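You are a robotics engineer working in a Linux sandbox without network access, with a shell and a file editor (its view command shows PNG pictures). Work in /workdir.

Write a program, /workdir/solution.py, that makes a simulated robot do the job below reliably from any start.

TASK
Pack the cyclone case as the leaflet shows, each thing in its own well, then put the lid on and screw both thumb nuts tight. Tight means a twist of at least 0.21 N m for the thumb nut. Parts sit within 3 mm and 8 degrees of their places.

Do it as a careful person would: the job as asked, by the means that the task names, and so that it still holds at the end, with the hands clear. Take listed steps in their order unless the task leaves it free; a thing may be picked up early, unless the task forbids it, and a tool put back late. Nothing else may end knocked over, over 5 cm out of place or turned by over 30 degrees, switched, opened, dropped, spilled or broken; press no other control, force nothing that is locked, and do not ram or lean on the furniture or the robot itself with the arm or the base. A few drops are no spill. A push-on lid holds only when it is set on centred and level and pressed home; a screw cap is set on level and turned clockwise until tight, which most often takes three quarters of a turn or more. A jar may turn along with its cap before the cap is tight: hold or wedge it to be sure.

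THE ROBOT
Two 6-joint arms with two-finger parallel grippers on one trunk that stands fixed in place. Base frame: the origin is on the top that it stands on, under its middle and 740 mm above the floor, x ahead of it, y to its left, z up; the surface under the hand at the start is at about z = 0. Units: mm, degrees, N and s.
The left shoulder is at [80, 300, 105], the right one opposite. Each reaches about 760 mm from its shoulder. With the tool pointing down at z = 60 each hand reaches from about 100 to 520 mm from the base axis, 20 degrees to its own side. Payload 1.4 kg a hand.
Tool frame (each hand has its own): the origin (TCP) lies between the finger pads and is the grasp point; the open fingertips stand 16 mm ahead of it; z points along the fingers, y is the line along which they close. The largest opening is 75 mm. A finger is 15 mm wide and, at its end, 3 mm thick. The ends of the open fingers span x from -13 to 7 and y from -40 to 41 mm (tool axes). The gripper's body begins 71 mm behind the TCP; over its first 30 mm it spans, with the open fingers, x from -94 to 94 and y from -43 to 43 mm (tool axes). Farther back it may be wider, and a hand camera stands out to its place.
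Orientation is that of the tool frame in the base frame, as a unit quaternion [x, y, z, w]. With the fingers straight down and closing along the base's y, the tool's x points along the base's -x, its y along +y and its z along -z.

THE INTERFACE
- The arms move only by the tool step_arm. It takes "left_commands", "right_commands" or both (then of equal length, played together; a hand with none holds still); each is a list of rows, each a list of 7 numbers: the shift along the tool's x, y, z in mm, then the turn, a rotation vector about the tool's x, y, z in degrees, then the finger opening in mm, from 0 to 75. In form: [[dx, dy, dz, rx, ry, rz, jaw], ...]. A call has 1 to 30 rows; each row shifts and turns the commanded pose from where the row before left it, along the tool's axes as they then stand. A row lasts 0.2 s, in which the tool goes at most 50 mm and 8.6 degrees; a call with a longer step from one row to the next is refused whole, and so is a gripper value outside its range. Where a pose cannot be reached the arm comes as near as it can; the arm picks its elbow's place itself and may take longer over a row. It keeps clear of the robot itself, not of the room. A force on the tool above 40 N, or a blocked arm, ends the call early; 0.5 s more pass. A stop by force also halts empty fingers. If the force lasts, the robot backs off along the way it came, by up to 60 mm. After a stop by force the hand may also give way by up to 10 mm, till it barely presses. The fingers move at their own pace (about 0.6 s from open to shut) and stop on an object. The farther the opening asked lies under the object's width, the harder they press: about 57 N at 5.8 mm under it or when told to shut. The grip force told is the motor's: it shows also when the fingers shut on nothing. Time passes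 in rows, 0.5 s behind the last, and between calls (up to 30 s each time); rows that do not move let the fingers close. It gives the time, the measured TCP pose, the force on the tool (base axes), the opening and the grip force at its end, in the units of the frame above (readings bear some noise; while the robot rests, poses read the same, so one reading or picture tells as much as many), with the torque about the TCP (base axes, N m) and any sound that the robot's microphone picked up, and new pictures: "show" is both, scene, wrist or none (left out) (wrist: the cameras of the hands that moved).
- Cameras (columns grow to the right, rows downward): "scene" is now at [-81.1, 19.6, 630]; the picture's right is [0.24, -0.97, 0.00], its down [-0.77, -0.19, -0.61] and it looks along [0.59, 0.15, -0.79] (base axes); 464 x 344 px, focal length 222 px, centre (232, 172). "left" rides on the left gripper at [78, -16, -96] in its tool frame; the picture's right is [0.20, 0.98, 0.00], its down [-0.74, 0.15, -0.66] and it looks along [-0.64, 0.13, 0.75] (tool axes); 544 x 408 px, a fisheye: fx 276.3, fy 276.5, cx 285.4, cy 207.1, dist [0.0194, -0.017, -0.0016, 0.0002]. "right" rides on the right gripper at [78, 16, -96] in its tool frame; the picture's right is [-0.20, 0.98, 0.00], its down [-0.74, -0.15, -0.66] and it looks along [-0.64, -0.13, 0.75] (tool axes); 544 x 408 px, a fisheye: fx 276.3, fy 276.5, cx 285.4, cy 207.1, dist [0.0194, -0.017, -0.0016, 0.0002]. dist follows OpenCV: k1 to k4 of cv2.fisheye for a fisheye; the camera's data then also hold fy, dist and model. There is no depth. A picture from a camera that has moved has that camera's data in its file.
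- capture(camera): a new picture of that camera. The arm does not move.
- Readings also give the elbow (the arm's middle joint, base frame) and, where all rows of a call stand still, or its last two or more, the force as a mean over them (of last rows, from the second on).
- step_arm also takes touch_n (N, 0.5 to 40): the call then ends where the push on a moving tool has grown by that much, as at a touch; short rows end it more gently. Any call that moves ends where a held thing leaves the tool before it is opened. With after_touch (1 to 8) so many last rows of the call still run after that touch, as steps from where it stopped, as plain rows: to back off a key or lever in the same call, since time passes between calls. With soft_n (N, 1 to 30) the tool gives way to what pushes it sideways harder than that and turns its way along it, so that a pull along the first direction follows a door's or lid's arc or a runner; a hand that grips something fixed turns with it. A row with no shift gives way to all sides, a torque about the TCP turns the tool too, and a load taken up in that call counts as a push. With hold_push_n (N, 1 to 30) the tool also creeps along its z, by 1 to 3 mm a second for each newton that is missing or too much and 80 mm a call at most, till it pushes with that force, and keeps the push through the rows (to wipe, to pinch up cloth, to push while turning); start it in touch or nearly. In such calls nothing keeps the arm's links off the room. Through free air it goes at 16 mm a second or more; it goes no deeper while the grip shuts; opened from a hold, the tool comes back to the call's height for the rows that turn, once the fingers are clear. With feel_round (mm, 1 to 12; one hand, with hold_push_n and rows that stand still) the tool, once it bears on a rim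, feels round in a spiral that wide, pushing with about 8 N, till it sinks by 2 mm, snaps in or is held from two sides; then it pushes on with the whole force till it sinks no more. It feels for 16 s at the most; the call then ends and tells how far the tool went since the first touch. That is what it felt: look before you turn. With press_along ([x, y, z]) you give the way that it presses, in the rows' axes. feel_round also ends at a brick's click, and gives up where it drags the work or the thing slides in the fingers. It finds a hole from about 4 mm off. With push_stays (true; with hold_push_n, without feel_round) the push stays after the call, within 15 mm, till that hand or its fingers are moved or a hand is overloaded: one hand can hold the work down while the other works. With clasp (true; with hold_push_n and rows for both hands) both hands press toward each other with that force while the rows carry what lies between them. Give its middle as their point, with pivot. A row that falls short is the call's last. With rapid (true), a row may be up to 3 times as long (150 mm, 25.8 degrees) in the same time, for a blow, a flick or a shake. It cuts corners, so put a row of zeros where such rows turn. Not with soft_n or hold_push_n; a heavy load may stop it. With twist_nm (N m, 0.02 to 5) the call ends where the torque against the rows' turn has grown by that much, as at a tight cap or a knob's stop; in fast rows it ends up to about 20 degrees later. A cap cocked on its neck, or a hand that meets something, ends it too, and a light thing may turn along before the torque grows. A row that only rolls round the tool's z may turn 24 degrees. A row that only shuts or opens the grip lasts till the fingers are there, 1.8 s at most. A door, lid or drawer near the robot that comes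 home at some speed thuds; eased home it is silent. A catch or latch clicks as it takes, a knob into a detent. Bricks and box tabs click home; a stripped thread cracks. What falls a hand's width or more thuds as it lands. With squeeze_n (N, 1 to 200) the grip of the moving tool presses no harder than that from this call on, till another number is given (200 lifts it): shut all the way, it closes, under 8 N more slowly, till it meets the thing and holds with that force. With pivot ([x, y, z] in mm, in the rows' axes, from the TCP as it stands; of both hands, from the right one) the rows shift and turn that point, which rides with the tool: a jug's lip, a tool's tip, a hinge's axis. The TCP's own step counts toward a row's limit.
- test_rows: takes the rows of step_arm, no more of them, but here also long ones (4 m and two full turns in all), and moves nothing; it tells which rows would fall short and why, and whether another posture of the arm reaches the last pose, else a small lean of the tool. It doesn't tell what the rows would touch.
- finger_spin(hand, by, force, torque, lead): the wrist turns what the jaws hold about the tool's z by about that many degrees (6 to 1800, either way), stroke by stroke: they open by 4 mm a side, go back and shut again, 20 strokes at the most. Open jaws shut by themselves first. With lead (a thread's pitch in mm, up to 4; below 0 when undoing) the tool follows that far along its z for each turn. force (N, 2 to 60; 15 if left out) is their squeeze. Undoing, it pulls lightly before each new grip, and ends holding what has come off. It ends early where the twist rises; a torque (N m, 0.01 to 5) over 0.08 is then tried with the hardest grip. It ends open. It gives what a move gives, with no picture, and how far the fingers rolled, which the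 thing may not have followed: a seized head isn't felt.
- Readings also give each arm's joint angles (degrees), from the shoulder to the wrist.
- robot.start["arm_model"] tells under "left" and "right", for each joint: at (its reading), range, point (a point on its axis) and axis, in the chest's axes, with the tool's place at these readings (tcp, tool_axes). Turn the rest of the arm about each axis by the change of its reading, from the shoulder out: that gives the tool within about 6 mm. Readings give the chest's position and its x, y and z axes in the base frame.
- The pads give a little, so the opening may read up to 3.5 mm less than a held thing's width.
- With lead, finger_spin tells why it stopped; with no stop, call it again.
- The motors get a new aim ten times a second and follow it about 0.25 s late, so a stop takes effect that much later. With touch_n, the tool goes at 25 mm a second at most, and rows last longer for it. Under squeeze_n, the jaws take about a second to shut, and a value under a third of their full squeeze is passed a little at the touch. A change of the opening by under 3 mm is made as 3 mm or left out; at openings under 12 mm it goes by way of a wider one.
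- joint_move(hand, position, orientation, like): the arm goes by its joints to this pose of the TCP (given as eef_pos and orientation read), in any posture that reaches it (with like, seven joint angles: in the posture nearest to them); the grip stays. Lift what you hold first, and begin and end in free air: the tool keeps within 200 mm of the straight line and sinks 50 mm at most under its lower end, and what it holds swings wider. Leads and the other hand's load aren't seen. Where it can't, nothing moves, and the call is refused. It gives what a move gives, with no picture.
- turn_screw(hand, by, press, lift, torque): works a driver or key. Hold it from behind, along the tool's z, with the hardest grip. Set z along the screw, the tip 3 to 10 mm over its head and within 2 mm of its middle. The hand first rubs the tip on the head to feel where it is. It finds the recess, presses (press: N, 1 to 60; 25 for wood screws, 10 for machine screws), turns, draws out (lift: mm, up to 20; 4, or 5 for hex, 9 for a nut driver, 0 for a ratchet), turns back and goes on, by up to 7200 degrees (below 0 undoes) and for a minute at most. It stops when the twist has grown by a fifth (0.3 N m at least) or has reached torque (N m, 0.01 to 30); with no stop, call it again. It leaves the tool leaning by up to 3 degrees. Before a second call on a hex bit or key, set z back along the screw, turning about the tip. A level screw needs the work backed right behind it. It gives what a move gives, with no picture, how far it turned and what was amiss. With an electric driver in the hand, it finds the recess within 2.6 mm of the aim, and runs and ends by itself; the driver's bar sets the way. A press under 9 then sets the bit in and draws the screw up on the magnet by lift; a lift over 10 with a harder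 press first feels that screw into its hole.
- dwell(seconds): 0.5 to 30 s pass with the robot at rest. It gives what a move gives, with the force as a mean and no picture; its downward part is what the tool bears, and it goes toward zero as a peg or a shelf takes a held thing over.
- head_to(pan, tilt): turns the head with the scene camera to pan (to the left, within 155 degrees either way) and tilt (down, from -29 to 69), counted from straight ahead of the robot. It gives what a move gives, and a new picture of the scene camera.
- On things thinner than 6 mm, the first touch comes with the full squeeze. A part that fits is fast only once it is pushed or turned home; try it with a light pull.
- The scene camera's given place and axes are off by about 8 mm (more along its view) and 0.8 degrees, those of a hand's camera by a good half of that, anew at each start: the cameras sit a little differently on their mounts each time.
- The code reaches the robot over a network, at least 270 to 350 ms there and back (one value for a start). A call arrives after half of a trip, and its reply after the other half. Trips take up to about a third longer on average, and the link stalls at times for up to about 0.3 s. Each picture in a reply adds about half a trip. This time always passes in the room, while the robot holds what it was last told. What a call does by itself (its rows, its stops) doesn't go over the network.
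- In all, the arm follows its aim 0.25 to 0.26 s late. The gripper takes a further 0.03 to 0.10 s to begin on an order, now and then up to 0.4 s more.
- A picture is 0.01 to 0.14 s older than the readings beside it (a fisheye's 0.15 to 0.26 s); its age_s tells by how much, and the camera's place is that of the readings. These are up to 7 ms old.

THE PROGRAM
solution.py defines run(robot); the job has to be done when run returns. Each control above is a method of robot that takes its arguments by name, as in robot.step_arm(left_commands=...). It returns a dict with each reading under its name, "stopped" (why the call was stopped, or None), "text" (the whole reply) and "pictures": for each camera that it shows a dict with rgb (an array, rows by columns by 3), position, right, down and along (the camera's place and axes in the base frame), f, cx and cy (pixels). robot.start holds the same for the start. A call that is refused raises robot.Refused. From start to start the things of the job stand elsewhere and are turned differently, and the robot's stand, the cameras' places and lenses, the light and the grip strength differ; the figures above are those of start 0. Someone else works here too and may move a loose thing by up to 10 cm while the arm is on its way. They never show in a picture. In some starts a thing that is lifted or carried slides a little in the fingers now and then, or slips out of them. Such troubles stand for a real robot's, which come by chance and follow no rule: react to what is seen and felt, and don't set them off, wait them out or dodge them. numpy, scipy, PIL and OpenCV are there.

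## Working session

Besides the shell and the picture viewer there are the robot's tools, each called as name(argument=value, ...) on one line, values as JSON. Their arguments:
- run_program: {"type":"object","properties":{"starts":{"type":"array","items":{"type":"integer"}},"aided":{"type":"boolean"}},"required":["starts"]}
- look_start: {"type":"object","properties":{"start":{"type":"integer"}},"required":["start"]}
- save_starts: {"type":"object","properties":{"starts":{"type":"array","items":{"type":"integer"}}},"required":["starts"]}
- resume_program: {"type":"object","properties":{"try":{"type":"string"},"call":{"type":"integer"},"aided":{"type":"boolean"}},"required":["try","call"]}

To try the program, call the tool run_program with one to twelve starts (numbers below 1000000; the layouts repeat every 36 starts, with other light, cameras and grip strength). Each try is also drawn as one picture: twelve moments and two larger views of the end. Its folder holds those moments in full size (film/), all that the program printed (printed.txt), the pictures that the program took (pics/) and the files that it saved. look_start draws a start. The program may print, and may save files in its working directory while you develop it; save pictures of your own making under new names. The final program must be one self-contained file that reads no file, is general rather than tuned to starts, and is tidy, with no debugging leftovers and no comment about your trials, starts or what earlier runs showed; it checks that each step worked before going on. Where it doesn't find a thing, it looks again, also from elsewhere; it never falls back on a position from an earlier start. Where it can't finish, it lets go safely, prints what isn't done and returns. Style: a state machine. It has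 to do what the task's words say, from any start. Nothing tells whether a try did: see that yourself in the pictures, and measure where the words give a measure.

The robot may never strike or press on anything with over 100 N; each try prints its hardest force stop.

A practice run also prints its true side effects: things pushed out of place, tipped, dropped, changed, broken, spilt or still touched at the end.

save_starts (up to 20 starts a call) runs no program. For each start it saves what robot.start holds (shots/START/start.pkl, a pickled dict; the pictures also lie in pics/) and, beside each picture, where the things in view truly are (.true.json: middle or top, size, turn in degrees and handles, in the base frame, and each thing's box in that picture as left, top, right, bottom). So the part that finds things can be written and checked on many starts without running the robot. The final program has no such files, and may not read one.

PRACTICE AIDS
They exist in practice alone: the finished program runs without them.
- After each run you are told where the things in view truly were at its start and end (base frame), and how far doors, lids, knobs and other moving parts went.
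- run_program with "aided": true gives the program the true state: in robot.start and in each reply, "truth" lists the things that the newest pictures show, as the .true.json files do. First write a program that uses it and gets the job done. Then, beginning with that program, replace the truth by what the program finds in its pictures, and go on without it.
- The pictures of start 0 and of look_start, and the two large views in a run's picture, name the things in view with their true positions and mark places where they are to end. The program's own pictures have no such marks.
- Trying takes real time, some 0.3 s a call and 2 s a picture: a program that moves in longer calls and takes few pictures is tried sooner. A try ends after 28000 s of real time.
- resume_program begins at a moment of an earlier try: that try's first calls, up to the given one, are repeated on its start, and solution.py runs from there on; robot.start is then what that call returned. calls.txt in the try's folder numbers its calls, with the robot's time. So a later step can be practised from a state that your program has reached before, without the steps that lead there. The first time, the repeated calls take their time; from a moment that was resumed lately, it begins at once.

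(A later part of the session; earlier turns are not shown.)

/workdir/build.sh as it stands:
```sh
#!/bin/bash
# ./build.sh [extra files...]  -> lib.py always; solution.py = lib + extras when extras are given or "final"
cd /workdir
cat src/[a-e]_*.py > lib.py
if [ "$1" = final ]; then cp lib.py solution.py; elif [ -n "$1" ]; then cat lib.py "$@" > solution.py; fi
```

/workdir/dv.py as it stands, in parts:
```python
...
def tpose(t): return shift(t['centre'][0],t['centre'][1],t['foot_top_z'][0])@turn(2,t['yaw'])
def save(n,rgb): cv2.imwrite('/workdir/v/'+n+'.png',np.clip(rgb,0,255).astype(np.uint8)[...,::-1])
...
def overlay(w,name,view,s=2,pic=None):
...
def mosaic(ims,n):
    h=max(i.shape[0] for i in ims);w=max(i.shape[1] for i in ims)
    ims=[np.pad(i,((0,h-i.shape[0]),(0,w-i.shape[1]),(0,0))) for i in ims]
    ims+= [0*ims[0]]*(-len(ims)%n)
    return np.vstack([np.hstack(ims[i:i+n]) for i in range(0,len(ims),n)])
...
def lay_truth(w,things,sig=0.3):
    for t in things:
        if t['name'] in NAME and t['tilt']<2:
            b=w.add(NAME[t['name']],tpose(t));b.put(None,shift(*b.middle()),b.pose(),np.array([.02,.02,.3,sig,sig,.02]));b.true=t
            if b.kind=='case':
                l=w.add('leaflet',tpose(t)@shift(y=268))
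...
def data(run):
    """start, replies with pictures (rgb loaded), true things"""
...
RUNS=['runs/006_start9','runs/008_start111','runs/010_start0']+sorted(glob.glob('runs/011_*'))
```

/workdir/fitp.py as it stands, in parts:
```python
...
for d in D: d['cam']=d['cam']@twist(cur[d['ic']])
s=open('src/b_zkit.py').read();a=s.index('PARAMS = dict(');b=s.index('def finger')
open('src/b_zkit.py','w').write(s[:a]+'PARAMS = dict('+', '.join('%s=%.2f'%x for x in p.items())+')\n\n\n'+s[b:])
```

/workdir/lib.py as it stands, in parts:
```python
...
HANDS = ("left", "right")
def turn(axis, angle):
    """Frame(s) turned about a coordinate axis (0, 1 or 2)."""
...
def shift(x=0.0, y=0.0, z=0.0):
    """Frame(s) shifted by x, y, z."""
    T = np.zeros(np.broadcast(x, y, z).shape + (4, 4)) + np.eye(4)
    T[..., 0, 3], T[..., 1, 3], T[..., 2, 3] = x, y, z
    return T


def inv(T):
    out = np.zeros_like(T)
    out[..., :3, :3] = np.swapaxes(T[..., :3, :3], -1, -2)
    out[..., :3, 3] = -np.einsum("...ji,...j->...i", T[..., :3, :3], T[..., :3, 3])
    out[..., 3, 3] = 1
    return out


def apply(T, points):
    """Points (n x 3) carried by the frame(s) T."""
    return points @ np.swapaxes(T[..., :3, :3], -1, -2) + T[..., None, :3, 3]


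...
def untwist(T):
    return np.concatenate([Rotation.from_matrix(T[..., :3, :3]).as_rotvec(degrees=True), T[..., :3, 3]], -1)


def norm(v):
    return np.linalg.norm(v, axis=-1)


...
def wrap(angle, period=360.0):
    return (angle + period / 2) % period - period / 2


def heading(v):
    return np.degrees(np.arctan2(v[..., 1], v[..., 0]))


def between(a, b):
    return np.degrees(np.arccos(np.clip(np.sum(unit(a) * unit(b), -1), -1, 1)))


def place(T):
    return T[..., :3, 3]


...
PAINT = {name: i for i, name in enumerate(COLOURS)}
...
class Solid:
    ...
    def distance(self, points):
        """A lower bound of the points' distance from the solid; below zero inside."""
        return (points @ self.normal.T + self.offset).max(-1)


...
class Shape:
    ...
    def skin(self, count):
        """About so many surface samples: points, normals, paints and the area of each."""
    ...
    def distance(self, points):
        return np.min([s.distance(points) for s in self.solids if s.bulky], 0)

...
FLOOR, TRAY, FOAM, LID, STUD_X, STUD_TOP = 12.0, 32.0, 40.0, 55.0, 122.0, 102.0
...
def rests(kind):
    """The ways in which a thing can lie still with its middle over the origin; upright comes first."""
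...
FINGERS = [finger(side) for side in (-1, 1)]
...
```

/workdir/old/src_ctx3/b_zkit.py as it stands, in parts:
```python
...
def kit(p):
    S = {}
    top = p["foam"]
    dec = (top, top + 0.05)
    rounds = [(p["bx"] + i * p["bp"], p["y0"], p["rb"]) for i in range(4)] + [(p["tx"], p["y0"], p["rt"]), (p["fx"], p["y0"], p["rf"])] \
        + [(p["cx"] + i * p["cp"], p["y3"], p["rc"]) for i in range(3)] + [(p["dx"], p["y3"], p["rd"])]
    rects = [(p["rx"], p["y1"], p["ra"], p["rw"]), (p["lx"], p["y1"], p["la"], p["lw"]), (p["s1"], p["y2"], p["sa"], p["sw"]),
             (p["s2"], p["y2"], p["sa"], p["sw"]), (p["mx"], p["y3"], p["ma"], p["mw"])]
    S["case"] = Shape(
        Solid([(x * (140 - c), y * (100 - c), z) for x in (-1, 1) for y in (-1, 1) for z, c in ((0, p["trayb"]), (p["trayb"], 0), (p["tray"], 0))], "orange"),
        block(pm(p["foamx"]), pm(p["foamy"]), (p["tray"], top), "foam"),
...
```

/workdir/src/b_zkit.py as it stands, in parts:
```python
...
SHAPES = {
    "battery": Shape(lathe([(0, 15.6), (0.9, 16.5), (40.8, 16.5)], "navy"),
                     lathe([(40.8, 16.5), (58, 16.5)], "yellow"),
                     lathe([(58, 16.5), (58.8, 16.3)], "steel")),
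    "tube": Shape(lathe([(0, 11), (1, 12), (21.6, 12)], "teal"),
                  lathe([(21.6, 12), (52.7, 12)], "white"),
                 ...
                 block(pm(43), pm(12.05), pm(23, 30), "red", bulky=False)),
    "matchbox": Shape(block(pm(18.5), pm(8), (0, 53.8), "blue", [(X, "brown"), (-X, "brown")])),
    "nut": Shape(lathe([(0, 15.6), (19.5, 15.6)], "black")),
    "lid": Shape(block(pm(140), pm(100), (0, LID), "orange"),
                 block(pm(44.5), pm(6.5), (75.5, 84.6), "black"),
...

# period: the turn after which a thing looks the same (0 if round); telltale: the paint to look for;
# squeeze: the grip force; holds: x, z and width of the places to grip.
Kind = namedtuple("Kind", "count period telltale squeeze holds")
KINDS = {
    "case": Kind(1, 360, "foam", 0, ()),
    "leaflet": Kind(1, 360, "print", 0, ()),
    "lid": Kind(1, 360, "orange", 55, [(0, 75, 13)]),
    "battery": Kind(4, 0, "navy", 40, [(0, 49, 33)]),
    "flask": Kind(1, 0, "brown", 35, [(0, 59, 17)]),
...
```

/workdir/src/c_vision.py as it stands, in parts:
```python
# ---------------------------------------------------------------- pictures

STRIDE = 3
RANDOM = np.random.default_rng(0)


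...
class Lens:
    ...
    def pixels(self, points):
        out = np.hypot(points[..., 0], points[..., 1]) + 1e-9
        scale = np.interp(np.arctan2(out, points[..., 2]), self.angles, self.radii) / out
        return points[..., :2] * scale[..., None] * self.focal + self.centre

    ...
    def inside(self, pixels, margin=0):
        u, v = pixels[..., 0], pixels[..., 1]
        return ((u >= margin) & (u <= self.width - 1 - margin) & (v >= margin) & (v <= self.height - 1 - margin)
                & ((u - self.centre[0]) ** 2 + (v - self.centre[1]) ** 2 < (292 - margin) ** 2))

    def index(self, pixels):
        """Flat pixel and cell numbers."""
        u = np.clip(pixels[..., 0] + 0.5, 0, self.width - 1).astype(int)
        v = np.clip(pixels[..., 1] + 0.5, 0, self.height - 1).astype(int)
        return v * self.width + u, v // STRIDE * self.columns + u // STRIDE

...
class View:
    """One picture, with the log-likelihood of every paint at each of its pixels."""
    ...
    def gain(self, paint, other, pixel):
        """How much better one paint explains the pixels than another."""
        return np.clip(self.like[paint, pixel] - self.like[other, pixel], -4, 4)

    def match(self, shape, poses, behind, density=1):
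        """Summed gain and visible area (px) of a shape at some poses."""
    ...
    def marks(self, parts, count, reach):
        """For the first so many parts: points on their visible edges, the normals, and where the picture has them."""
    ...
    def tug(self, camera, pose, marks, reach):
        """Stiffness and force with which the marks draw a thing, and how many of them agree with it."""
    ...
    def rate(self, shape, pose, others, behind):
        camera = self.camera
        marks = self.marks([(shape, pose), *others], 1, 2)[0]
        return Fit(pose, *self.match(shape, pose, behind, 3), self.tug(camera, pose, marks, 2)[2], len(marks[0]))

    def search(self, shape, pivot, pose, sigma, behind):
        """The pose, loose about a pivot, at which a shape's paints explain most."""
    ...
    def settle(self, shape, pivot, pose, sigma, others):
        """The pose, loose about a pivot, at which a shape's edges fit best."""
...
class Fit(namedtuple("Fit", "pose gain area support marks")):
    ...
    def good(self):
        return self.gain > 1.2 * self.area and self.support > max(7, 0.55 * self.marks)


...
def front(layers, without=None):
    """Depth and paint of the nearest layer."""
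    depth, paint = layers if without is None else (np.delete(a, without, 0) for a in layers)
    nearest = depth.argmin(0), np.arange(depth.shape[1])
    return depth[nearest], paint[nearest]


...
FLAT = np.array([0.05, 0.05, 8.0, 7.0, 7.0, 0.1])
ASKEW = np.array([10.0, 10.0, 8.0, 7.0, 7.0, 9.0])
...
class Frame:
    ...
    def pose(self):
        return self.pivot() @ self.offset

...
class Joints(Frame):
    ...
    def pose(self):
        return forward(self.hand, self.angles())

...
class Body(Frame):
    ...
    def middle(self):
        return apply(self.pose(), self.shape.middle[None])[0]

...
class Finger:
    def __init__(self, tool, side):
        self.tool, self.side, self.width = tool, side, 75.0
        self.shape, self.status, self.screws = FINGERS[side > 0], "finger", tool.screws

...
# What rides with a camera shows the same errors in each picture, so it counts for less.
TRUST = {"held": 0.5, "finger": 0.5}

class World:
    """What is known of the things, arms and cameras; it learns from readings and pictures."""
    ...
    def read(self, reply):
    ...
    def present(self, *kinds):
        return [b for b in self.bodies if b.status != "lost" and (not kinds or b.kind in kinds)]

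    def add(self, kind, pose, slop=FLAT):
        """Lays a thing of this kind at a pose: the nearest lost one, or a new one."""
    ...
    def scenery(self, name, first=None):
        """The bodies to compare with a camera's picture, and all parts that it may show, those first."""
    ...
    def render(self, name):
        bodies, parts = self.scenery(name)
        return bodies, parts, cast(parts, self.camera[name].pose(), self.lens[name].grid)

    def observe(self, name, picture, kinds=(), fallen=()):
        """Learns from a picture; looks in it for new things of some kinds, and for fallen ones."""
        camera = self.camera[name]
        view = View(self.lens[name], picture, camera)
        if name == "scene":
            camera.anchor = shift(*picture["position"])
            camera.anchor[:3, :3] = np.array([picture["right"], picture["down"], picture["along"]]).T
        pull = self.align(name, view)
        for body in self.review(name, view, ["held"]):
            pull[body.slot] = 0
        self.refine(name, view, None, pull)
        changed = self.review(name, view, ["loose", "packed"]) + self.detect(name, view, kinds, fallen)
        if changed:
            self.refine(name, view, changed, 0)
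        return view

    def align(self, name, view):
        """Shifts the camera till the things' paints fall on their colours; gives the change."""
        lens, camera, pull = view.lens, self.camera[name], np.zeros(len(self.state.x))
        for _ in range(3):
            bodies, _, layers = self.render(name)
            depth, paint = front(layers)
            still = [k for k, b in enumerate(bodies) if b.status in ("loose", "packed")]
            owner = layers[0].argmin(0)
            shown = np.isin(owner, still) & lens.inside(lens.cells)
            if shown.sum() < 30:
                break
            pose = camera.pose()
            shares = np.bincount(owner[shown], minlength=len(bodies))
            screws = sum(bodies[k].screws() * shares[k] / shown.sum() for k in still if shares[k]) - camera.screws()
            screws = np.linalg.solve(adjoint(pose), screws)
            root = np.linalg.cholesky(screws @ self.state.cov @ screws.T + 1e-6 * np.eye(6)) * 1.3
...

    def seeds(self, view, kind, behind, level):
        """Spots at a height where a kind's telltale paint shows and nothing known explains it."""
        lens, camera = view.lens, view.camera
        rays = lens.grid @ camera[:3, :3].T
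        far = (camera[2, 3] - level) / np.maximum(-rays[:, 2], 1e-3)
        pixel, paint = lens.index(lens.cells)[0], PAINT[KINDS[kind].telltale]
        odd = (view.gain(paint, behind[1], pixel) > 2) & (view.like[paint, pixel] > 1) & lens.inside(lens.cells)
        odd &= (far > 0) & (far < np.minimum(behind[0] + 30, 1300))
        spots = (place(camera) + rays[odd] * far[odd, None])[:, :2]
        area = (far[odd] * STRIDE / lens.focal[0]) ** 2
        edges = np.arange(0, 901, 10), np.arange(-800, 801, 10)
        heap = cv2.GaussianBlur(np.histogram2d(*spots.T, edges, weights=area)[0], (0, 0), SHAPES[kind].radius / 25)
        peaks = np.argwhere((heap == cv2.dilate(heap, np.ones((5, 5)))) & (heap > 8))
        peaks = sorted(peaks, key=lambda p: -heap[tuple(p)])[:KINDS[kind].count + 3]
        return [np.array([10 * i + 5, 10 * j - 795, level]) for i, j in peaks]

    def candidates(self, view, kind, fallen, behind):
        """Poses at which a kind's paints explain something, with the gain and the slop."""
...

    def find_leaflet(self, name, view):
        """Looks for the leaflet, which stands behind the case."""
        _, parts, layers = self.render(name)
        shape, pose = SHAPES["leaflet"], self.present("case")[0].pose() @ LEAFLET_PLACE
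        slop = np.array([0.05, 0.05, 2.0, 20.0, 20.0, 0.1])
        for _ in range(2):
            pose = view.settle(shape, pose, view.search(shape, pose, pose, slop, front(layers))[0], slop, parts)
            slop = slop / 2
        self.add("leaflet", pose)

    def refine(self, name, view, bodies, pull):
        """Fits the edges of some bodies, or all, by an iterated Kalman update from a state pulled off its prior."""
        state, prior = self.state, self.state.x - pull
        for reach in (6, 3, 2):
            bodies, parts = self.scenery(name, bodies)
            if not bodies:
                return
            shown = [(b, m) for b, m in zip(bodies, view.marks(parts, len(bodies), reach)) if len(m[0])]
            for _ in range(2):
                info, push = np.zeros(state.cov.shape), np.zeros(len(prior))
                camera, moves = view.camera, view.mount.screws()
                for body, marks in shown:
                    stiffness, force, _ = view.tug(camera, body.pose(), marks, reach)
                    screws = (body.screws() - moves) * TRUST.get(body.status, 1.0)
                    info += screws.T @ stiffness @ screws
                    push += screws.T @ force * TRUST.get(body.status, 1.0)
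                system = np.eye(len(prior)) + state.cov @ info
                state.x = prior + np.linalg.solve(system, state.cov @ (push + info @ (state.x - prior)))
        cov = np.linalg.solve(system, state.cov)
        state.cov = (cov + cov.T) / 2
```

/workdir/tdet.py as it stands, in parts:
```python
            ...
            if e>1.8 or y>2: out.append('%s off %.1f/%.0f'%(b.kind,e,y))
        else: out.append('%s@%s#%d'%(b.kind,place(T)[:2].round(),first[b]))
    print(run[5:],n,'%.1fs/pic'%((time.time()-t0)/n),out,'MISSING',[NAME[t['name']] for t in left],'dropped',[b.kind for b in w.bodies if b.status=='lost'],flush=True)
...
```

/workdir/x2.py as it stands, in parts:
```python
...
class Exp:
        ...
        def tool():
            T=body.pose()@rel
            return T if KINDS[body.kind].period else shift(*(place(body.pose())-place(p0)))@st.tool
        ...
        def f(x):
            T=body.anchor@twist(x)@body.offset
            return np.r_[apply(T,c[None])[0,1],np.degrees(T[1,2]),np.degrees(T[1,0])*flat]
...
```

```bash
cd /workdir && python - <<'E'
import re
p='src/b_zkit.py';s=open(p).read()
for k,old,new in [("case",'"foam"','["foam"]'),("leaflet",'"print"','["print"]'),("lid",'"orange"','["orange"]'),("battery",'"navy"','["navy", "yellow"]'),("flask",'"brown"','["brown", "black", "white"]'),("tube",'"teal"','["teal"]'),("torch",'"yellow"','["yellow"]'),("radio",'"green"','["green"]'),("tin",'"gold"','["gold", "red"]'),("candle",'"wax"','["wax"]'),("bandage",'"pink"','["pink"]'),("matchbox",'"blue"','["blue"]'),("nut",'"black"','["black"]')]:
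    s,n=re.subn(r'(    "%s": Kind\(\d, \d+, )%s'%(k,old),lambda m:m.group(1)+new,s);assert n==1,k
s=s.replace("telltale: the paint to look for","telltales: the paints to look for").replace("count period telltale squeeze","count period telltales squeeze")
open(p,'w').write(s)
p='src/c_vision.py';s=open(p).read()
s=s.replace('''        pixel, paint = lens.index(lens.cells)[0], PAINT[KINDS[kind].telltale]
        odd = (view.gain(paint, behind[1], pixel) > 2) & (view.like[paint, pixel] > 1) & lens.inside(lens.cells)
        odd &= (far > 0) & (far < np.minimum(behind[0] + 30, 1300))
''','''        pixel, paints = lens.index(lens.cells)[0], [PAINT[paint] for paint in KINDS[kind].telltales]
        odd = np.any([(view.gain(paint, behind[1], pixel) > 2) & (view.like[paint, pixel] > 0) for paint in paints], 0)
        odd &= lens.inside(lens.cells) & (far > 0) & (far < np.minimum(behind[0] + 30, SIGHT + 5 * SHAPES[kind].radius))
''')
s=s.replace("kind's telltale paint shows","kind's telltale paints show").replace("STRIDE = 3\n","STRIDE = 3\nSIGHT = 300.0\n")
open(p,'w').write(s)
E
./build.sh && cat > tdet2.py <<'E'
"""why are true things missed: per picture, with all true things laid, take one out and try to find it"""
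from dv import *
import sys,collections
kinds=sys.argv[1].split(',')
for run in RUNS[:int(sys.argv[2])]:
    s,R,th=data(run);w=World(s);lay_truth(w,th)
    for c in HANDS: View(w.lens[c],s['pictures'][c],None)
    for r in R[:10]:
        w.read(r)
        for c,p in r['pictures'].items():
            if c=='scene': continue
            v=w.observe(c,p)
            for b in w.present(*kinds):
                B,P,L=w.render(c);k=B.index(b);behind=front(L,k);f=v.rate(b.shape,b.pose(),P[:k]+P[k+1:],behind)
                whole=np.isfinite(L[0][k]).sum()*9;d=norm(b.middle()-place(v.camera))
                if f.area<0.7*whole or whole<300 or d>450: continue
                seeds=w.seeds(v,b.kind,behind,b.shape.middle[2]);sd=min([norm((x-b.middle())[:2]) for x in seeds] or [999])
                cand=[(norm(place(x[0])-place(b.pose())),x[1]) for x in w.candidates(v,b.kind,False,behind)]
                cd=min(cand or [(999,0)])
                print(run[9:],b.kind,'d %.0f area %.0f g/a %.2f sup %.0f/%d seed %.0f cand %.1f'%(d,f.area,f.gain/f.area,f.support,f.marks,sd,cd[0]),'' if f.good and cd[0]<5 else '<<<')
E
timeout 500 python tdet2.py battery,tube,flask,bandage,matchbox,tin 5 > /tmp/o.txt; wc -l /tmp/o.txt; grep -c '<<<' /tmp/o.txt; grep '<<<' /tmp/o.txt | head -70
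```

```text
194 /tmp/o.txt
90
start9 battery d 249 area 1826 g/a 2.34 sup 59/75 seed 187 cand 999.0 <<<
start9 battery d 348 area 1040 g/a 1.93 sup 49/59 seed 20 cand 999.0 <<<
start9 matchbox d 321 area 1136 g/a 1.12 sup 30/44 seed 23 cand 4.3 <<<
start9 matchbox d 415 area 651 g/a 0.62 sup 25/35 seed 43 cand 3.5 <<<
start9 bandage d 409 area 915 g/a 2.29 sup 43/68 seed 31 cand 8.8 <<<
start9 battery d 341 area 1360 g/a 1.80 sup 72/83 seed 26 cand 999.0 <<<
start9 matchbox d 314 area 1346 g/a 1.45 sup 32/39 seed 33 cand 5.3 <<<
start9 battery d 358 area 1201 g/a 1.73 sup 72/82 seed 24 cand 999.0 <<<
start9 tube d 441 area 519 g/a 0.81 sup 33/54 seed 44 cand 999.0 <<<
start9 matchbox d 369 area 1013 g/a 1.33 sup 34/38 seed 33 cand 5.1 <<<
start9 battery d 325 area 1428 g/a 1.87 sup 68/84 seed 24 cand 999.0 <<<
start9 battery d 294 area 1639 g/a 1.54 sup 54/73 seed 5 cand 7.2 <<<
start9 tin d 254 area 2449 g/a 3.40 sup 38/42 seed 23 cand 5.4 <<<
start9 matchbox d 395 area 736 g/a 1.15 sup 26/32 seed 43 cand 2.3 <<<
start9 bandage d 408 area 716 g/a 2.97 sup 34/42 seed 31 cand 6.1 <<<
start9 flask d 337 area 585 g/a 2.49 sup 19/25 seed 21 cand 999.0 <<<
start9 tin d 285 area 3384 g/a 2.49 sup 56/78 seed 9 cand 999.0 <<<
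start9 matchbox d 395 area 740 g/a 0.96 sup 28/35 seed 9 cand 3.1 <<<
start9 battery d 335 area 1305 g/a 1.76 sup 67/83 seed 24 cand 999.0 <<<
start9 matchbox d 405 area 752 g/a 0.97 sup 31/36 seed 33 cand 27.1 <<<
start111 matchbox d 221 area 2318 g/a 1.42 sup 17/19 seed 21 cand 6.5 <<<
start111 tin d 383 area 2713 g/a 1.07 sup 43/47 seed 47 cand 999.0 <<<
start111 battery d 167 area 2246 g/a 3.33 sup 36/53 seed 125 cand 999.0 <<<
start111 tin d 306 area 4284 g/a 1.14 sup 82/88 seed 38 cand 999.0 <<<
start111 bandage d 290 area 1518 g/a 1.30 sup 30/58 seed 34 cand 3.8 <<<
start111 tube d 307 area 1174 g/a 0.64 sup 24/60 seed 35 cand 999.0 <<<
start111 flask d 323 area 1111 g/a 2.00 sup 56/73 seed 195 cand 214.1 <<<
start111 tube d 299 area 1195 g/a 1.59 sup 34/48 seed 30 cand 999.0 <<<
start111 flask d 368 area 877 g/a 1.82 sup 46/67 seed 226 cand 242.7 <<<
start111 tube d 210 area 2259 g/a 1.59 sup 46/63 seed 29 cand 999.0 <<<
start111 battery d 361 area 843 g/a 1.76 sup 29/32 seed 27 cand 999.0 <<<
start111 tube d 246 area 1835 g/a 0.65 sup 40/57 seed 29 cand 999.0 <<<
start0 flask d 331 area 760 g/a 0.94 sup 30/52 seed 3 cand 0.9 <<<
start0 tin d 394 area 553 g/a 0.32 sup 17/19 seed 31 cand 999.0 <<<
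start0 tube d 344 area 767 g/a 1.94 sup 44/55 seed 22 cand 999.0 <<<
start0 battery d 435 area 768 g/a 1.67 sup 58/66 seed 13 cand 999.0 <<<
start0 tube d 359 area 640 g/a 1.29 sup 29/38 seed 21 cand 999.0 <<<
start0 flask d 297 area 1192 g/a 2.57 sup 64/76 seed 252 cand 287.5 <<<
start0 battery d 219 area 2105 g/a 2.78 sup 67/84 seed 44 cand 999.0 <<<
start0 battery d 240 area 2240 g/a 2.20 sup 72/88 seed 19 cand 999.0 <<<
start0 battery d 223 area 2269 g/a 1.92 sup 51/78 seed 143 cand 999.0 <<<
start0 battery d 217 area 2103 g/a 2.78 sup 70/85 seed 93 cand 999.0 <<<
start0 matchbox d 237 area 1882 g/a 1.05 sup 13/21 seed 12 cand 21.7 <<<
start0 battery d 247 area 2025 g/a 0.73 sup 45/62 seed 19 cand 2.8 <<<
start0 tin d 238 area 6702 g/a 0.60 sup 75/81 seed 25 cand 14.7 <<<
start0 matchbox d 257 area 2385 g/a 0.20 sup 30/45 seed 34 cand 3.6 <<<
start0 battery d 363 area 935 g/a 1.70 sup 72/89 seed 22 cand 999.0 <<<
start0 battery d 336 area 889 g/a 2.44 sup 54/73 seed 215 cand 999.0 <<<
start0 tube d 422 area 537 g/a 0.85 sup 25/38 seed 27 cand 999.0 <<<
start0 flask d 423 area 486 g/a 1.16 sup 34/53 seed 25 cand 6.9 <<<
start0 tin d 342 area 1444 g/a 2.74 sup 42/45 seed 12 cand 5.2 <<<
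start0 battery d 350 area 788 g/a 2.52 sup 48/64 seed 185 cand 286.1 <<<
start0 battery d 348 area 763 g/a 2.34 sup 43/59 seed 192 cand 200.0 <<<
start0 battery d 364 area 852 g/a 1.72 sup 61/76 seed 256 cand 268.3 <<<
start0 battery d 370 area 825 g/a 1.70 sup 61/77 seed 220 cand 348.0 <<<
start0 tin d 351 area 1753 g/a 2.81 sup 54/65 seed 4 cand 5.2 <<<
start11 tube d 337 area 593 g/a 1.15 sup 36/45 seed 14 cand 2.5 <<<
start11 flask d 347 area 668 g/a 0.43 sup 45/59 seed 6 cand 1.1 <<<
start11 flask d 217 area 2208 g/a -0.04 sup 43/66 seed 6 cand 4.5 <<<
start11 flask d 173 area 2128 g/a 0.96 sup 38/44 seed 85 cand 417.6 <<<
start11 tin d 185 area 3707 g/a 3.46 sup 39/51 seed 24 cand 999.0 <<<
start11 bandage d 285 area 1661 g/a 1.99 sup 34/64 seed 18 cand 1.5 <<<
start11 tin d 347 area 1934 g/a 2.08 sup 60/69 seed 5 cand 6.5 <<<
start11 bandage d 344 area 1068 g/a 2.86 sup 35/66 seed 11 cand 0.6 <<<
start11 battery d 329 area 902 g/a 2.31 sup 62/73 seed 40 cand 43.1 <<<
start11 battery d 328 area 961 g/a 2.09 sup 68/78 seed 136 cand 131.6 <<<
start11 matchbox d 325 area 731 g/a 2.11 sup 14/29 seed 5 cand 5.1 <<<
start11 battery d 371 area 766 g/a 2.08 sup 42/48 seed 18 cand 999.0 <<<
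start11 battery d 248 area 1476 g/a 1.50 sup 27/27 seed 16 cand 148.2 <<<
start11 battery d 183 area 2923 g/a 2.17 sup 50/65 seed 30 cand 999.0 <<<
```

```bash
cd /workdir && python - <<'E'
p='src/c_vision.py';s=open(p).read()
a=s.index("    def seeds(self");b=s.index("    def find_leaflet")
s=s[:a]+'''    def guesses(self, view, kind, fallen, behind, count=2400):
        """Poses that bring a spot of a kind's telltale paints on a like pixel which nothing known explains."""
        lens, camera, shape = view.lens, view.camera, SHAPES[kind]
        points, normals, paints, _ = shape.skin(400)
        rays, pixel = lens.grid @ camera[:3, :3].T, lens.index(lens.cells)[0]
        sight = SIGHT + 5 * shape.radius
        usable = lens.inside(lens.cells) & (camera[2, 3] - shape.high[2] < -rays[:, 2] * sight)
        lies = np.array(rests(kind)[:None if fallen else 1])
        found = [np.zeros((0, 4, 4))]
        for paint in (PAINT[name] for name in KINDS[kind].telltales):
            odd = np.flatnonzero(usable & (view.gain(paint, behind[1], pixel) > 2) & (view.like[paint, pixel] > -1))
            if len(odd) > 5:
                n = min(count, 30 * len(odd)) * (1 + 3 * fallen)
                cell, sample = RANDOM.choice(odd, n), RANDOM.choice(np.flatnonzero(paints == paint), n)
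                ground = FOAM * RANDOM.integers(1 + fallen, size=n)
                poses = shift(z=ground) @ turn(2, RANDOM.uniform(0, 360, n)) @ lies[RANDOM.integers(len(lies), size=n)]
                spot = apply(poses, points[sample, None])[:, 0]
                far = (camera[2, 3] - spot[:, 2]) / np.maximum(-rays[cell, 2], 1e-3)
                poses[:, :3, 3] += place(camera) + rays[cell] * far[:, None] - spot
                facing = np.einsum("nij,nj,ni->n", poses[:, :3, :3], normals[sample], rays[cell]) < 0
                on_case = np.any([b.shape.distance(apply(inv(b.pose()), place(poses) * (1, 1, 0.1))) < 10
                                  for b in self.present("case")] + [np.zeros(n, bool)], 0)
                found.append(poses[facing & (far > 0) & (far < np.minimum(behind[0][cell] + 10, sight)) & (on_case == (ground > 0))])
        return np.vstack(found)

    def candidates(self, view, kind, fallen, behind):
        """The distinct poses at which a kind's paints explain most, each with its slop."""
        shape, period = SHAPES[kind], KINDS[kind].period
        poses = self.guesses(view, kind, fallen, behind)
        if not len(poses):
            return
        gain = np.concatenate([view.match(shape, part, behind)[0] for part in np.array_split(poses, 1 + len(poses) // 300)])
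        middles = apply(poses, shape.middle[None])[:, 0]
        for _ in range(KINDS[kind].count + 3 + 3 * fallen):
            k = gain.argmax()
            if gain[k] < 60:
                return
            pivot, slop = shift(*middles[k]), ASKEW if apply(poses[k], shape.box)[:, 2].min() > FOAM / 2 else FLAT
            sigma = np.r_[slop[:2], 15.0 * (period > 0 or poses[k, 2, 2] < 0.9), np.full(2, shape.radius / 5), slop[5]]
            pose = view.search(shape, pivot, poses[k], sigma, behind)[0]
            yield pose, slop
            alike = (between(poses[:, :3, 2], pose[:3, 2]) < 50) & ((period < 360) | (between(poses[:, :3, 0], pose[:3, 0]) < 50))
            gain[alike & (norm(middles - apply(pose, shape.middle[None])) < 0.7 * shape.radius)] = gain[k] = 0

    def detect(self, name, view, kinds, fallen):
        """Adds the things that explain the most of what is still unexplained, best first; lists them."""
        if not kinds:
            return []
        _, parts, layers = self.render(name)
        behind = front(layers)
        open_view = np.full(len(behind[0]), np.inf), behind[1]
        fits, added = [], []
        for kind in kinds:
            shape = SHAPES[kind]
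            for pose, slop in self.candidates(view, kind, kind in fallen, behind):
                pose = view.settle(shape, shift(*apply(pose, shape.middle[None])[0]), pose, slop, parts)
                fits.append((view.rate(shape, pose, parts, behind), kind, slop))
        for fit, kind, slop in sorted(fits, key=lambda f: -f[0].merit):
            shape = SHAPES[kind]
            fit = view.rate(shape, fit.pose, parts, behind) if added and fit.good else fit
            middle = apply(fit.pose, shape.middle[None])
            if (fit.good and fit.area > max(300, 0.45 * view.match(shape, fit.pose, open_view)[1])
                    and view.lens.inside(view.lens.pixels(apply(inv(view.camera), middle)), 5)[0]
                    and min(other.distance(apply(inv(pose), middle))[0] for other, pose in parts) > 0
                    and len(self.present(kind)) < KINDS[kind].count + 2 * (shape.radius < 100)):
                added.append(self.add(kind, fit.pose, slop))
                added[-1].fit = fit
                _, parts, layers = self.render(name)
                behind = front(layers)
        return added

'''+s[b:]
s=s.replace('''        return self.gain > 1.2 * self.area and self.support > max(7, 0.55 * self.marks)''','''        colour, edges = self.gain / max(self.area, 1), self.support / max(self.marks, 1)
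        return self.support > 7 and colour > 0.3 and edges > 0.5 and colour + 4 * edges > 3.4''')
s=s.replace("SIGHT = 300.0","SIGHT = 280.0")
open(p,'w').write(s)
p='tdet.py';s=open(p).read()
s=s.replace("""out.append('%s@%s#%d'%(b.kind,place(T)[:2].round(),first[b]))""","""out.append('%s@%s#%d %.1f %.0f/%d'%(b.kind,place(T)[:2].round(),first[b],b.fit.gain/b.fit.area,b.fit.support,b.fit.marks))""")
open(p,'w').write(s)
E
./build.sh; timeout 560 python tdet.py
```

```text
006_start9 14 0.9s/pic ['lid@[261. 395.]#9 2.6 37/51'] MISSING [] dropped []Traceback (most recent call last):
  File "/workdir/tdet.py", line 7, in <module>
    v=w.observe('scene',s['pictures']['scene'],['case']);w.find_leaflet('scene',v);ims=[];first={}
                                                         ~~~~~~~~~~~~~~^^^^^^^^^^^
  File "/workdir/lib.py", line 1030, in find_leaflet
    shape, pose = SHAPES["leaflet"], self.present("case")[0].pose() @ LEAFLET_PLACE
                                     ~~~~~~~~~~~~~~~~~~~~^^^
IndexError: list index out of range
```

```bash
cd /workdir && cat tscene.py; cat > t.py <<'E'
from dv import *
for run in RUNS[1:4]:
    s,R,th=data(run);w=World(s);v=w.observe('scene',s['pictures']['scene'])
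    _,P,L=w.render('scene');behind=front(L);C=[tpose(t) for t in th if t['name']=='cyclone case'][0]
    G=w.guesses(v,'case',False,behind);print(len(G),'best guess',np.sort(norm(place(G)-place(C))+2*abs(wrap(heading(G[:,:3,0])-heading(C[:3,0]))))[:5])
    for pose,slop in w.candidates(v,'case',False,behind):
        p=v.settle(SHAPES['case'],shift(*apply(pose,SHAPES['case'].middle[None])[0]),pose,slop,P);f=v.rate(SHAPES['case'],p,P,behind)
        print(untwist(inv(C)@pose),untwist(inv(C)@p),f[1:],f.good)
E
python t.py
```

```text
from dv import *
import sys
ims=[]
for n in sys.argv[1:] or sorted((n for n in os.listdir('shots') if os.path.exists(f'shots/{n}/start.pkl')),key=int):
    s=pickle.load(open(f'shots/{n}/start.pkl','rb'));w=World(s);t0=time.time()
    th=json.load(open(f'shots/{n}/pics/000_scene.true.json'))['things'];C=tpose(th[0])
    p=s['pictures']['scene'];v=w.observe('scene',p,['case','lid'])
    w.find_leaflet('scene',v);print(untwist(inv(C)@w.present('leaflet')[0].pose())[2:5].round(),end=' ')
    c=w.present('case');l=w.present('lid')
    print(n,'%.1fs'%(time.time()-t0),untwist(inv(C)@c[0].pose())[2:5].round() if c else 'NO CASE',untwist(inv(C)@l[0].pose())[2:5].round() if l else 'no lid',flush=True)
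    ims.append(overlay(w,'scene',v,1,p['rgb']))
save('o',mosaic([i[:220,100:400] for i in ims[::2]],6))
1178 best guess [53.68 65.63 67.64 77.91 78.64]
[  -0.     -0.   -179.63  -14.67    2.63    0.  ] [  0.01   0.01 179.99 -14.62   1.85  -0.01] (np.float64(4870.115046306893), np.float64(3461.7108225343286), np.float64(104.37269609121878), 175) True
[   0.      0.    -47.82 -807.99  208.88    0.  ] [   0.      0.    -50.7  -796.83  195.82   -0.  ] (np.float64(811.1075404181852), np.float64(1003.5507153171411), np.float64(6.348537010566866), 106) False
[   0.      0.    144.53  -81.83 -623.46   -0.  ] [  -0.      0.    145.34  -70.35 -626.32   -0.  ] (np.float64(248.60113821427194), np.float64(1386.8013201980718), np.float64(1.8998853512511436), 48) False
[  -0.     -0.   -139.75 -783.19  148.49    0.  ] [   0.     -0.   -138.64 -783.57  153.04    0.  ] (np.float64(565.4557975631129), np.float64(890.0304022680634), np.float64(3.788961489194063), 108) False
648 best guess [ 46.96  52.63  81.39  82.43 100.65]
[  -0.     -0.   -179.4    -7.     -9.35    0.  ] [  -0.     -0.   -179.79   -7.37  -13.55    0.  ] (np.float64(6668.446083935349), np.float64(4156.272882123528), np.float64(113.90317618584002), 206) True
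673 best guess [ 43.73  73.14  88.98  95.63 107.3 ]
[  0.     0.    -0.96 -13.06  -3.64   0.  ] [  0.     0.     0.3  -10.92  -5.42  -0.  ] (np.float64(6866.018738200221), np.float64(3555.619736521189), np.float64(147.6533920137872), 183) True
[  0.     0.   179.38  -9.27  -3.57   0.  ] [ -0.    -0.   179.87 -10.39  -7.27  -0.01] (np.float64(5334.227644427801), np.float64(3587.0066263865306), np.float64(109.29829660405804), 184) True
```

```bash
cd /workdir && python - <<'E'
p='src/c_vision.py';s=open(p).read()
s=s.replace('''        gain = np.concatenate([view.match(shape, part, behind)[0] for part in np.array_split(poses, 1 + len(poses) // 300)])
''','''        gain = np.array([1, 1.5]) @ np.hstack([view.match(shape, part, behind) for part in np.array_split(poses, 1 + len(poses) // 300)])
''')
s=s.replace('''            if gain[k] < 60:
                return''','''            if gain[k] < 300:
                return''')
s=s.replace('''            pose = view.search(shape, pivot, poses[k], sigma, behind)[0]
            yield pose, slop
            alike = (between(poses[:, :3, 2], pose[:3, 2]) < 50) & ((period < 360) | (between(poses[:, :3, 0], pose[:3, 0]) < 50))
            gain[alike & (norm(middles - apply(pose, shape.middle[None])) < 0.7 * shape.radius)] = gain[k] = 0
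''','''            pose, merit = view.search(shape, pivot, poses[k], sigma, behind)
            middle = apply(pose, shape.middle[None])[0]
            if merit > 0:
                yield pose, slop
            if merit > 0 and period == 360:
                yield view.search(shape, shift(*middle), pose @ turn(2, 180), sigma / 2, behind)[0], slop
            alike = (between(poses[:, :3, 2], pose[:3, 2]) < 50) & (norm(middles - middle) < 0.7 * shape.radius)
            gain[alike & ((merit > 0) | (norm(middles - middles[k]) < 0.3 * shape.radius))] = gain[k] = 0
''')
open(p,'w').write(s)
E
./build.sh; timeout 200 python tscene.py | awk '{printf "%s | ", $0} END {print ""}' | sed 's/\[[^]]*\] \([0-9]* [0-9.]*s\)/\1/g'
```

```text
0 0.8s [  1.  -5. -12.] no lid | 2 1.0s [ 0.  3. -1.] no lid | 3 1.3s [ 0. -3. 12.] [   7. -375.  -81.] | 4 1.0s [  1. -20.   9.] no lid | 5 0.9s [  0.  -7. -10.] no lid | 6 0.6s [ -0. -11.  -1.] no lid | 7 0.7s [-1. -3.  1.] no lid | 8 0.6s [-0.  4. -6.] no lid | 9 1.3s [ 0.  5. -7.] no lid | 10 0.5s [  0.  -7. -11.] no lid | 11 1.1s [ 0. -9. -6.] no lid | 12 0.5s [-1. -3. 10.] no lid | 13 0.6s [-0.  5. -1.] no lid | 14 0.4s [-0.  8.  4.] no lid | 15 0.5s [ 0.  3. 13.] no lid | 16 0.8s [  0. -24.   5.] no lid | 17 0.5s [  0. -22. -13.] no lid | 18 0.5s [-0. -6.  4.] no lid | 19 0.7s [-0. -8.  9.] no lid | 20 0.6s [ 1. -3. -1.] no lid | 21 1.2s [-0. -4. 17.] [  65. -407. -121.] | 22 0.5s [-0. -4.  5.] no lid | 24 0.9s [  0. -10.  -0.] no lid | 25 0.8s [-0. -1. -1.] no lid | 26 0.8s [ 0. -2.  1.] no lid | 27 1.0s [-0.  4. -3.] no lid | 28 0.7s [-1. -6.  3.] no lid | 29 0.5s [ 0. -9. -9.] no lid | 30 1.2s [ 0. -3.  9.] no lid | 31 1.0s [ -0. -15.  -5.] no lid | 32 1.3s [0. 1. 1.] [   3. -345.  -74.] | 33 0.5s [-0. -0. -1.] no lid | 34 0.9s [ 1. -0.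  1.] no lid | 35 0.5s [ 0. -9.  7.] no lid | 
```

```bash
cd /workdir && timeout 560 python tdet.py
```

```text
006_start9 14 1.3s/pic ['candle off 1.9/0', 'nut@[ 318. -329.]#2 1.0 20/32', 'lid@[261. 395.]#9 2.6 38/52'] MISSING [] dropped []
008_start111 10 1.3s/pic ['matchbox off 5.2/0', 'nut@[ 483. -311.]#5 2.8 21/37', 'battery off 4.8/0', 'tin off 9.9/1', 'lid@[260. 292.]#7 1.9 220/298', 'battery off 1.9/0', 'radio@[ 235. -364.]#10 1.5 17/31'] MISSING ['radio', 'torch', 'bandage'] dropped ['torch']
010_start0 14 1.2s/pic ['lid@[571. 478.]#3 2.8 166/177', 'nut@[ 323. -113.]#7 3.3 25/42'] MISSING [] dropped []
011_start11 13 1.2s/pic ['candle off 5.1/0', 'lid@[311. 397.]#2 1.7 71/113', 'candle off 10.6/0', 'nut@[ 494. -132.]#6 3.0 25/33', 'nut@[ 466. -244.]#8 3.3 28/31'] MISSING ['flask'] dropped ['flask']
011_start15 14 0.9s/pic ['lid@[570. 505.]#3 2.3 113/149', 'nut@[ 171. -104.]#7 2.9 29/41', 'nut@[ 346. -140.]#7 2.6 23/37', 'candle@[ 534. -314.]#7 2.4 10/17', 'battery off 1.8/0'] MISSING [] dropped []
011_start20 14 1.0s/pic ['radio off 2.4/1', 'candle off 2.1/0', 'tin off 2.1/1', 'tin off 2.5/0', 'battery off 3.1/0', 'battery off 2.1/0', 'tube off 2.2/0', 'candle off 5.1/0', 'lid@[582. 504.]#3 2.5 116/149', 'candle off 2.2/0', 'bandage off 2.3/0', 'matchbox off 1.9/0', 'nut@[ 312. -127.]#5 3.5 21/33', 'battery off 3.4/0', 'nut@[ 142. -141.]#10 2.9 27/32'] MISSING [] dropped []
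011_start30 13 1.2s/pic ['candle@[483. -86.]#1 2.1 15/24', 'lid@[294. 420.]#6 2.1 137/195', 'nut@[ 434. -182.]#7 3.0 19/25', 'nut@[ 431. -249.]#8 3.2 26/29', 'nut@[ 413. -215.]#9 1.7 8/14'] MISSING ['bandage'] dropped []
011_start4 14 1.1s/pic ['candle off 2.1/0', 'torch off 14.1/5', 'nut@[486. 165.]#1 2.6 18/29', 'lid@[221. 586.]#2 2.4 74/116', 'tin off 3.1/1', 'tube off 2.0/0', 'flask off 2.1/0', 'nut@[483.   1.]#7 2.7 26/42'] MISSING [] dropped []
011_start6 14 1.1s/pic ['tin off 2.6/1', 'candle off 12.7/0', 'lid@[544. 479.]#3 2.0 140/182', 'nut@[281. -97.]#8 3.7 37/45', 'battery off 1.9/0', 'nut@[ 241. -202.]#10 2.6 27/32'] MISSING [] dropped []
016_start2 8 1.1s/pic ['nut@[ 305. -159.]#2 3.2 34/49', 'nut@[ 227. -184.]#2 3.1 28/48', 'tin off 1.9/0', 'lid@[587. 457.]#6 2.8 234/278'] MISSING ['flask', 'radio', 'candle', 'matchbox'] dropped []
```

View /workdir/v/det_008_start111.png

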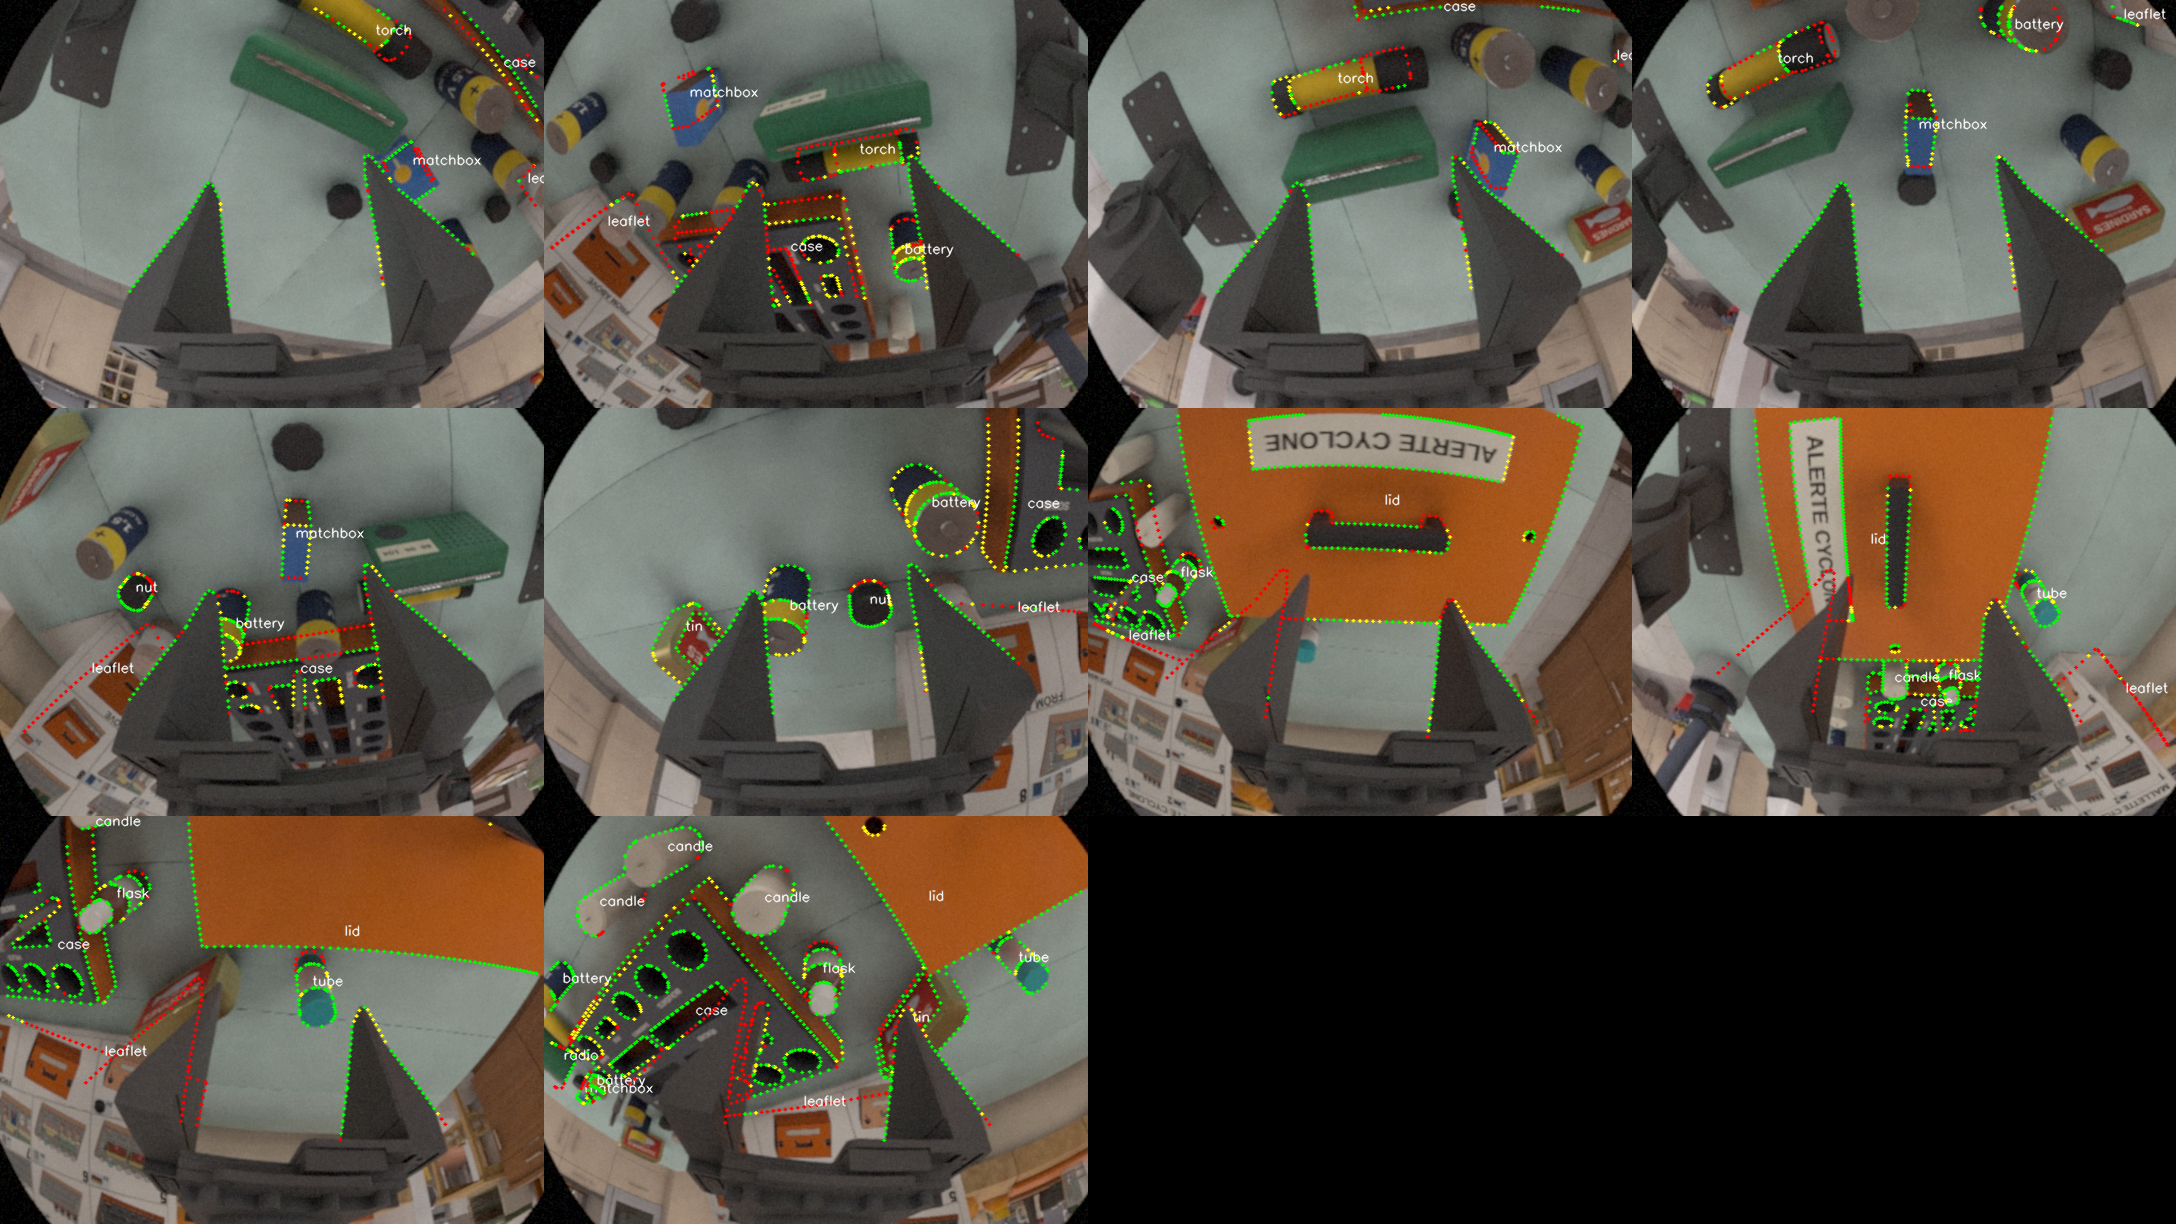

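```bash
cd /workdir && python - <<'E'
p='src/c_vision.py';s=open(p).read()
s=s.replace('''        pull = self.align(name, view)
''','''        pull = self.align(name, view, ["finger"]) + self.align(name, view, ["loose", "packed"])
''')
s=s.replace('''    def align(self, name, view):
        """Shifts the camera till the things' paints fall on their colours; gives the change."""''','''    def align(self, name, view, statuses):
        """Shifts the camera till the paints of some bodies fall on their colours; gives the change."""''')
s=s.replace('''if b.status in ("loose", "packed")]
            owner''','''if b.status in statuses and b.kind != "leaflet"]
            owner''')
s=s.replace('''self.shape, self.status, self.screws = FINGERS[side > 0], "finger", tool.screws''','''self.kind, self.status, self.shape, self.screws = "finger", "finger", FINGERS[side > 0], tool.screws''')
s=s.replace('''TRUST = {"held": 0.5, "finger": 0.5}''','''TRUST = {"held": 0.5, "finger": 0.5, "leaflet": 0.2}''')
s=s.replace('''                    screws = (body.screws() - moves) * TRUST.get(body.status, 1.0)
                    info += screws.T @ stiffness @ screws
                    push += screws.T @ force * TRUST.get(body.status, 1.0)
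''','''                    trust = TRUST.get(body.status, TRUST.get(body.kind, 1.0))
                    screws = (body.screws() - moves) * trust
                    info += screws.T @ stiffness @ screws
                    push += screws.T @ force * trust
''')
open(p,'w').write(s)
E
./build.sh; cat > t.py <<'E'
from dv import *
ims=[]
for n in sorted((n for n in os.listdir('shots') if os.path.exists(f'shots/{n}/start.pkl')),key=int):
    s=pickle.load(open(f'shots/{n}/start.pkl','rb'));w=World(s);o=[]
    for h in HANDS:
        v=w.observe(h,s['pictures'][h]);B,P=w.scenery(h);M=v.marks(P,2,2)
        r=[v.tug(v.camera,b.pose(),m,2)[2]/max(1,len(m[0])) for b,m in zip(B,M)];o+=r
        if min(r)<0.6: ims.append(overlay(w,h,v,1,s['pictures'][h]['rgb']))
    print(n,np.array(o),end=' | ')
print(len(ims))
if ims: save('o',mosaic([i[120:380,80:520] for i in ims[:12]],4))
E
python t.py
```

```text
0 [0.49 0.81 0.97 0.89] | 2 [0.84 0.84 0.69 0.91] | 3 [0.82 0.93 0.85 0.85] | 4 [0.57 0.75 0.97 0.85] | 5 [0.88 0.8  0.72 0.42] | 6 [0.4  0.58 0.97 0.86] | 7 [0.34 0.72 0.95 0.88] | 8 [0.44 0.92 0.94 0.89] | 9 [0.84 0.97 0.91 0.85] | 10 [0.44 0.8  0.96 0.91] | 11 [0.75 0.7  0.81 0.8 ] | 12 [0.46 0.9  0.97 0.9 ] | 13 [0.5  0.81 0.96 0.88] | 14 [0.53 0.84 0.96 0.83] | 15 [0.45 0.79 0.38 0.32] | 16 [0.4  0.65 0.14 0.49] | 17 [0.43 0.85 0.98 0.87] | 18 [0.38 0.72 0.93 0.82] | 19 [0.42 0.95 0.97 0.85] | 20 [0.43 0.87 0.96 0.78] | 21 [0.78 0.92 0.77 0.83] | 22 [0.44 0.95 0.97 0.89] | 24 [0.35 0.7  0.8  0.9 ] | 25 [0.79 0.63 0.97 0.91] | 26 [0.49 0.91 0.96 0.89] | 27 [0.17 0.76 0.97 0.91] | 28 [0.42 0.55 0.9  0.82] | 29 [0.41 0.8  0.97 0.71] | 30 [0.89 0.98 0.48 0.61] | 31 [0.84 0.62 0.43 0.12] | 32 [0.88 0.96 0.92 0.74] | 33 [0.38 0.8  0.94 0.93] | 34 [0.75 0.66 0.4  0.29] | 35 [0.4  0.93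 0.95 0.89] | 29
```

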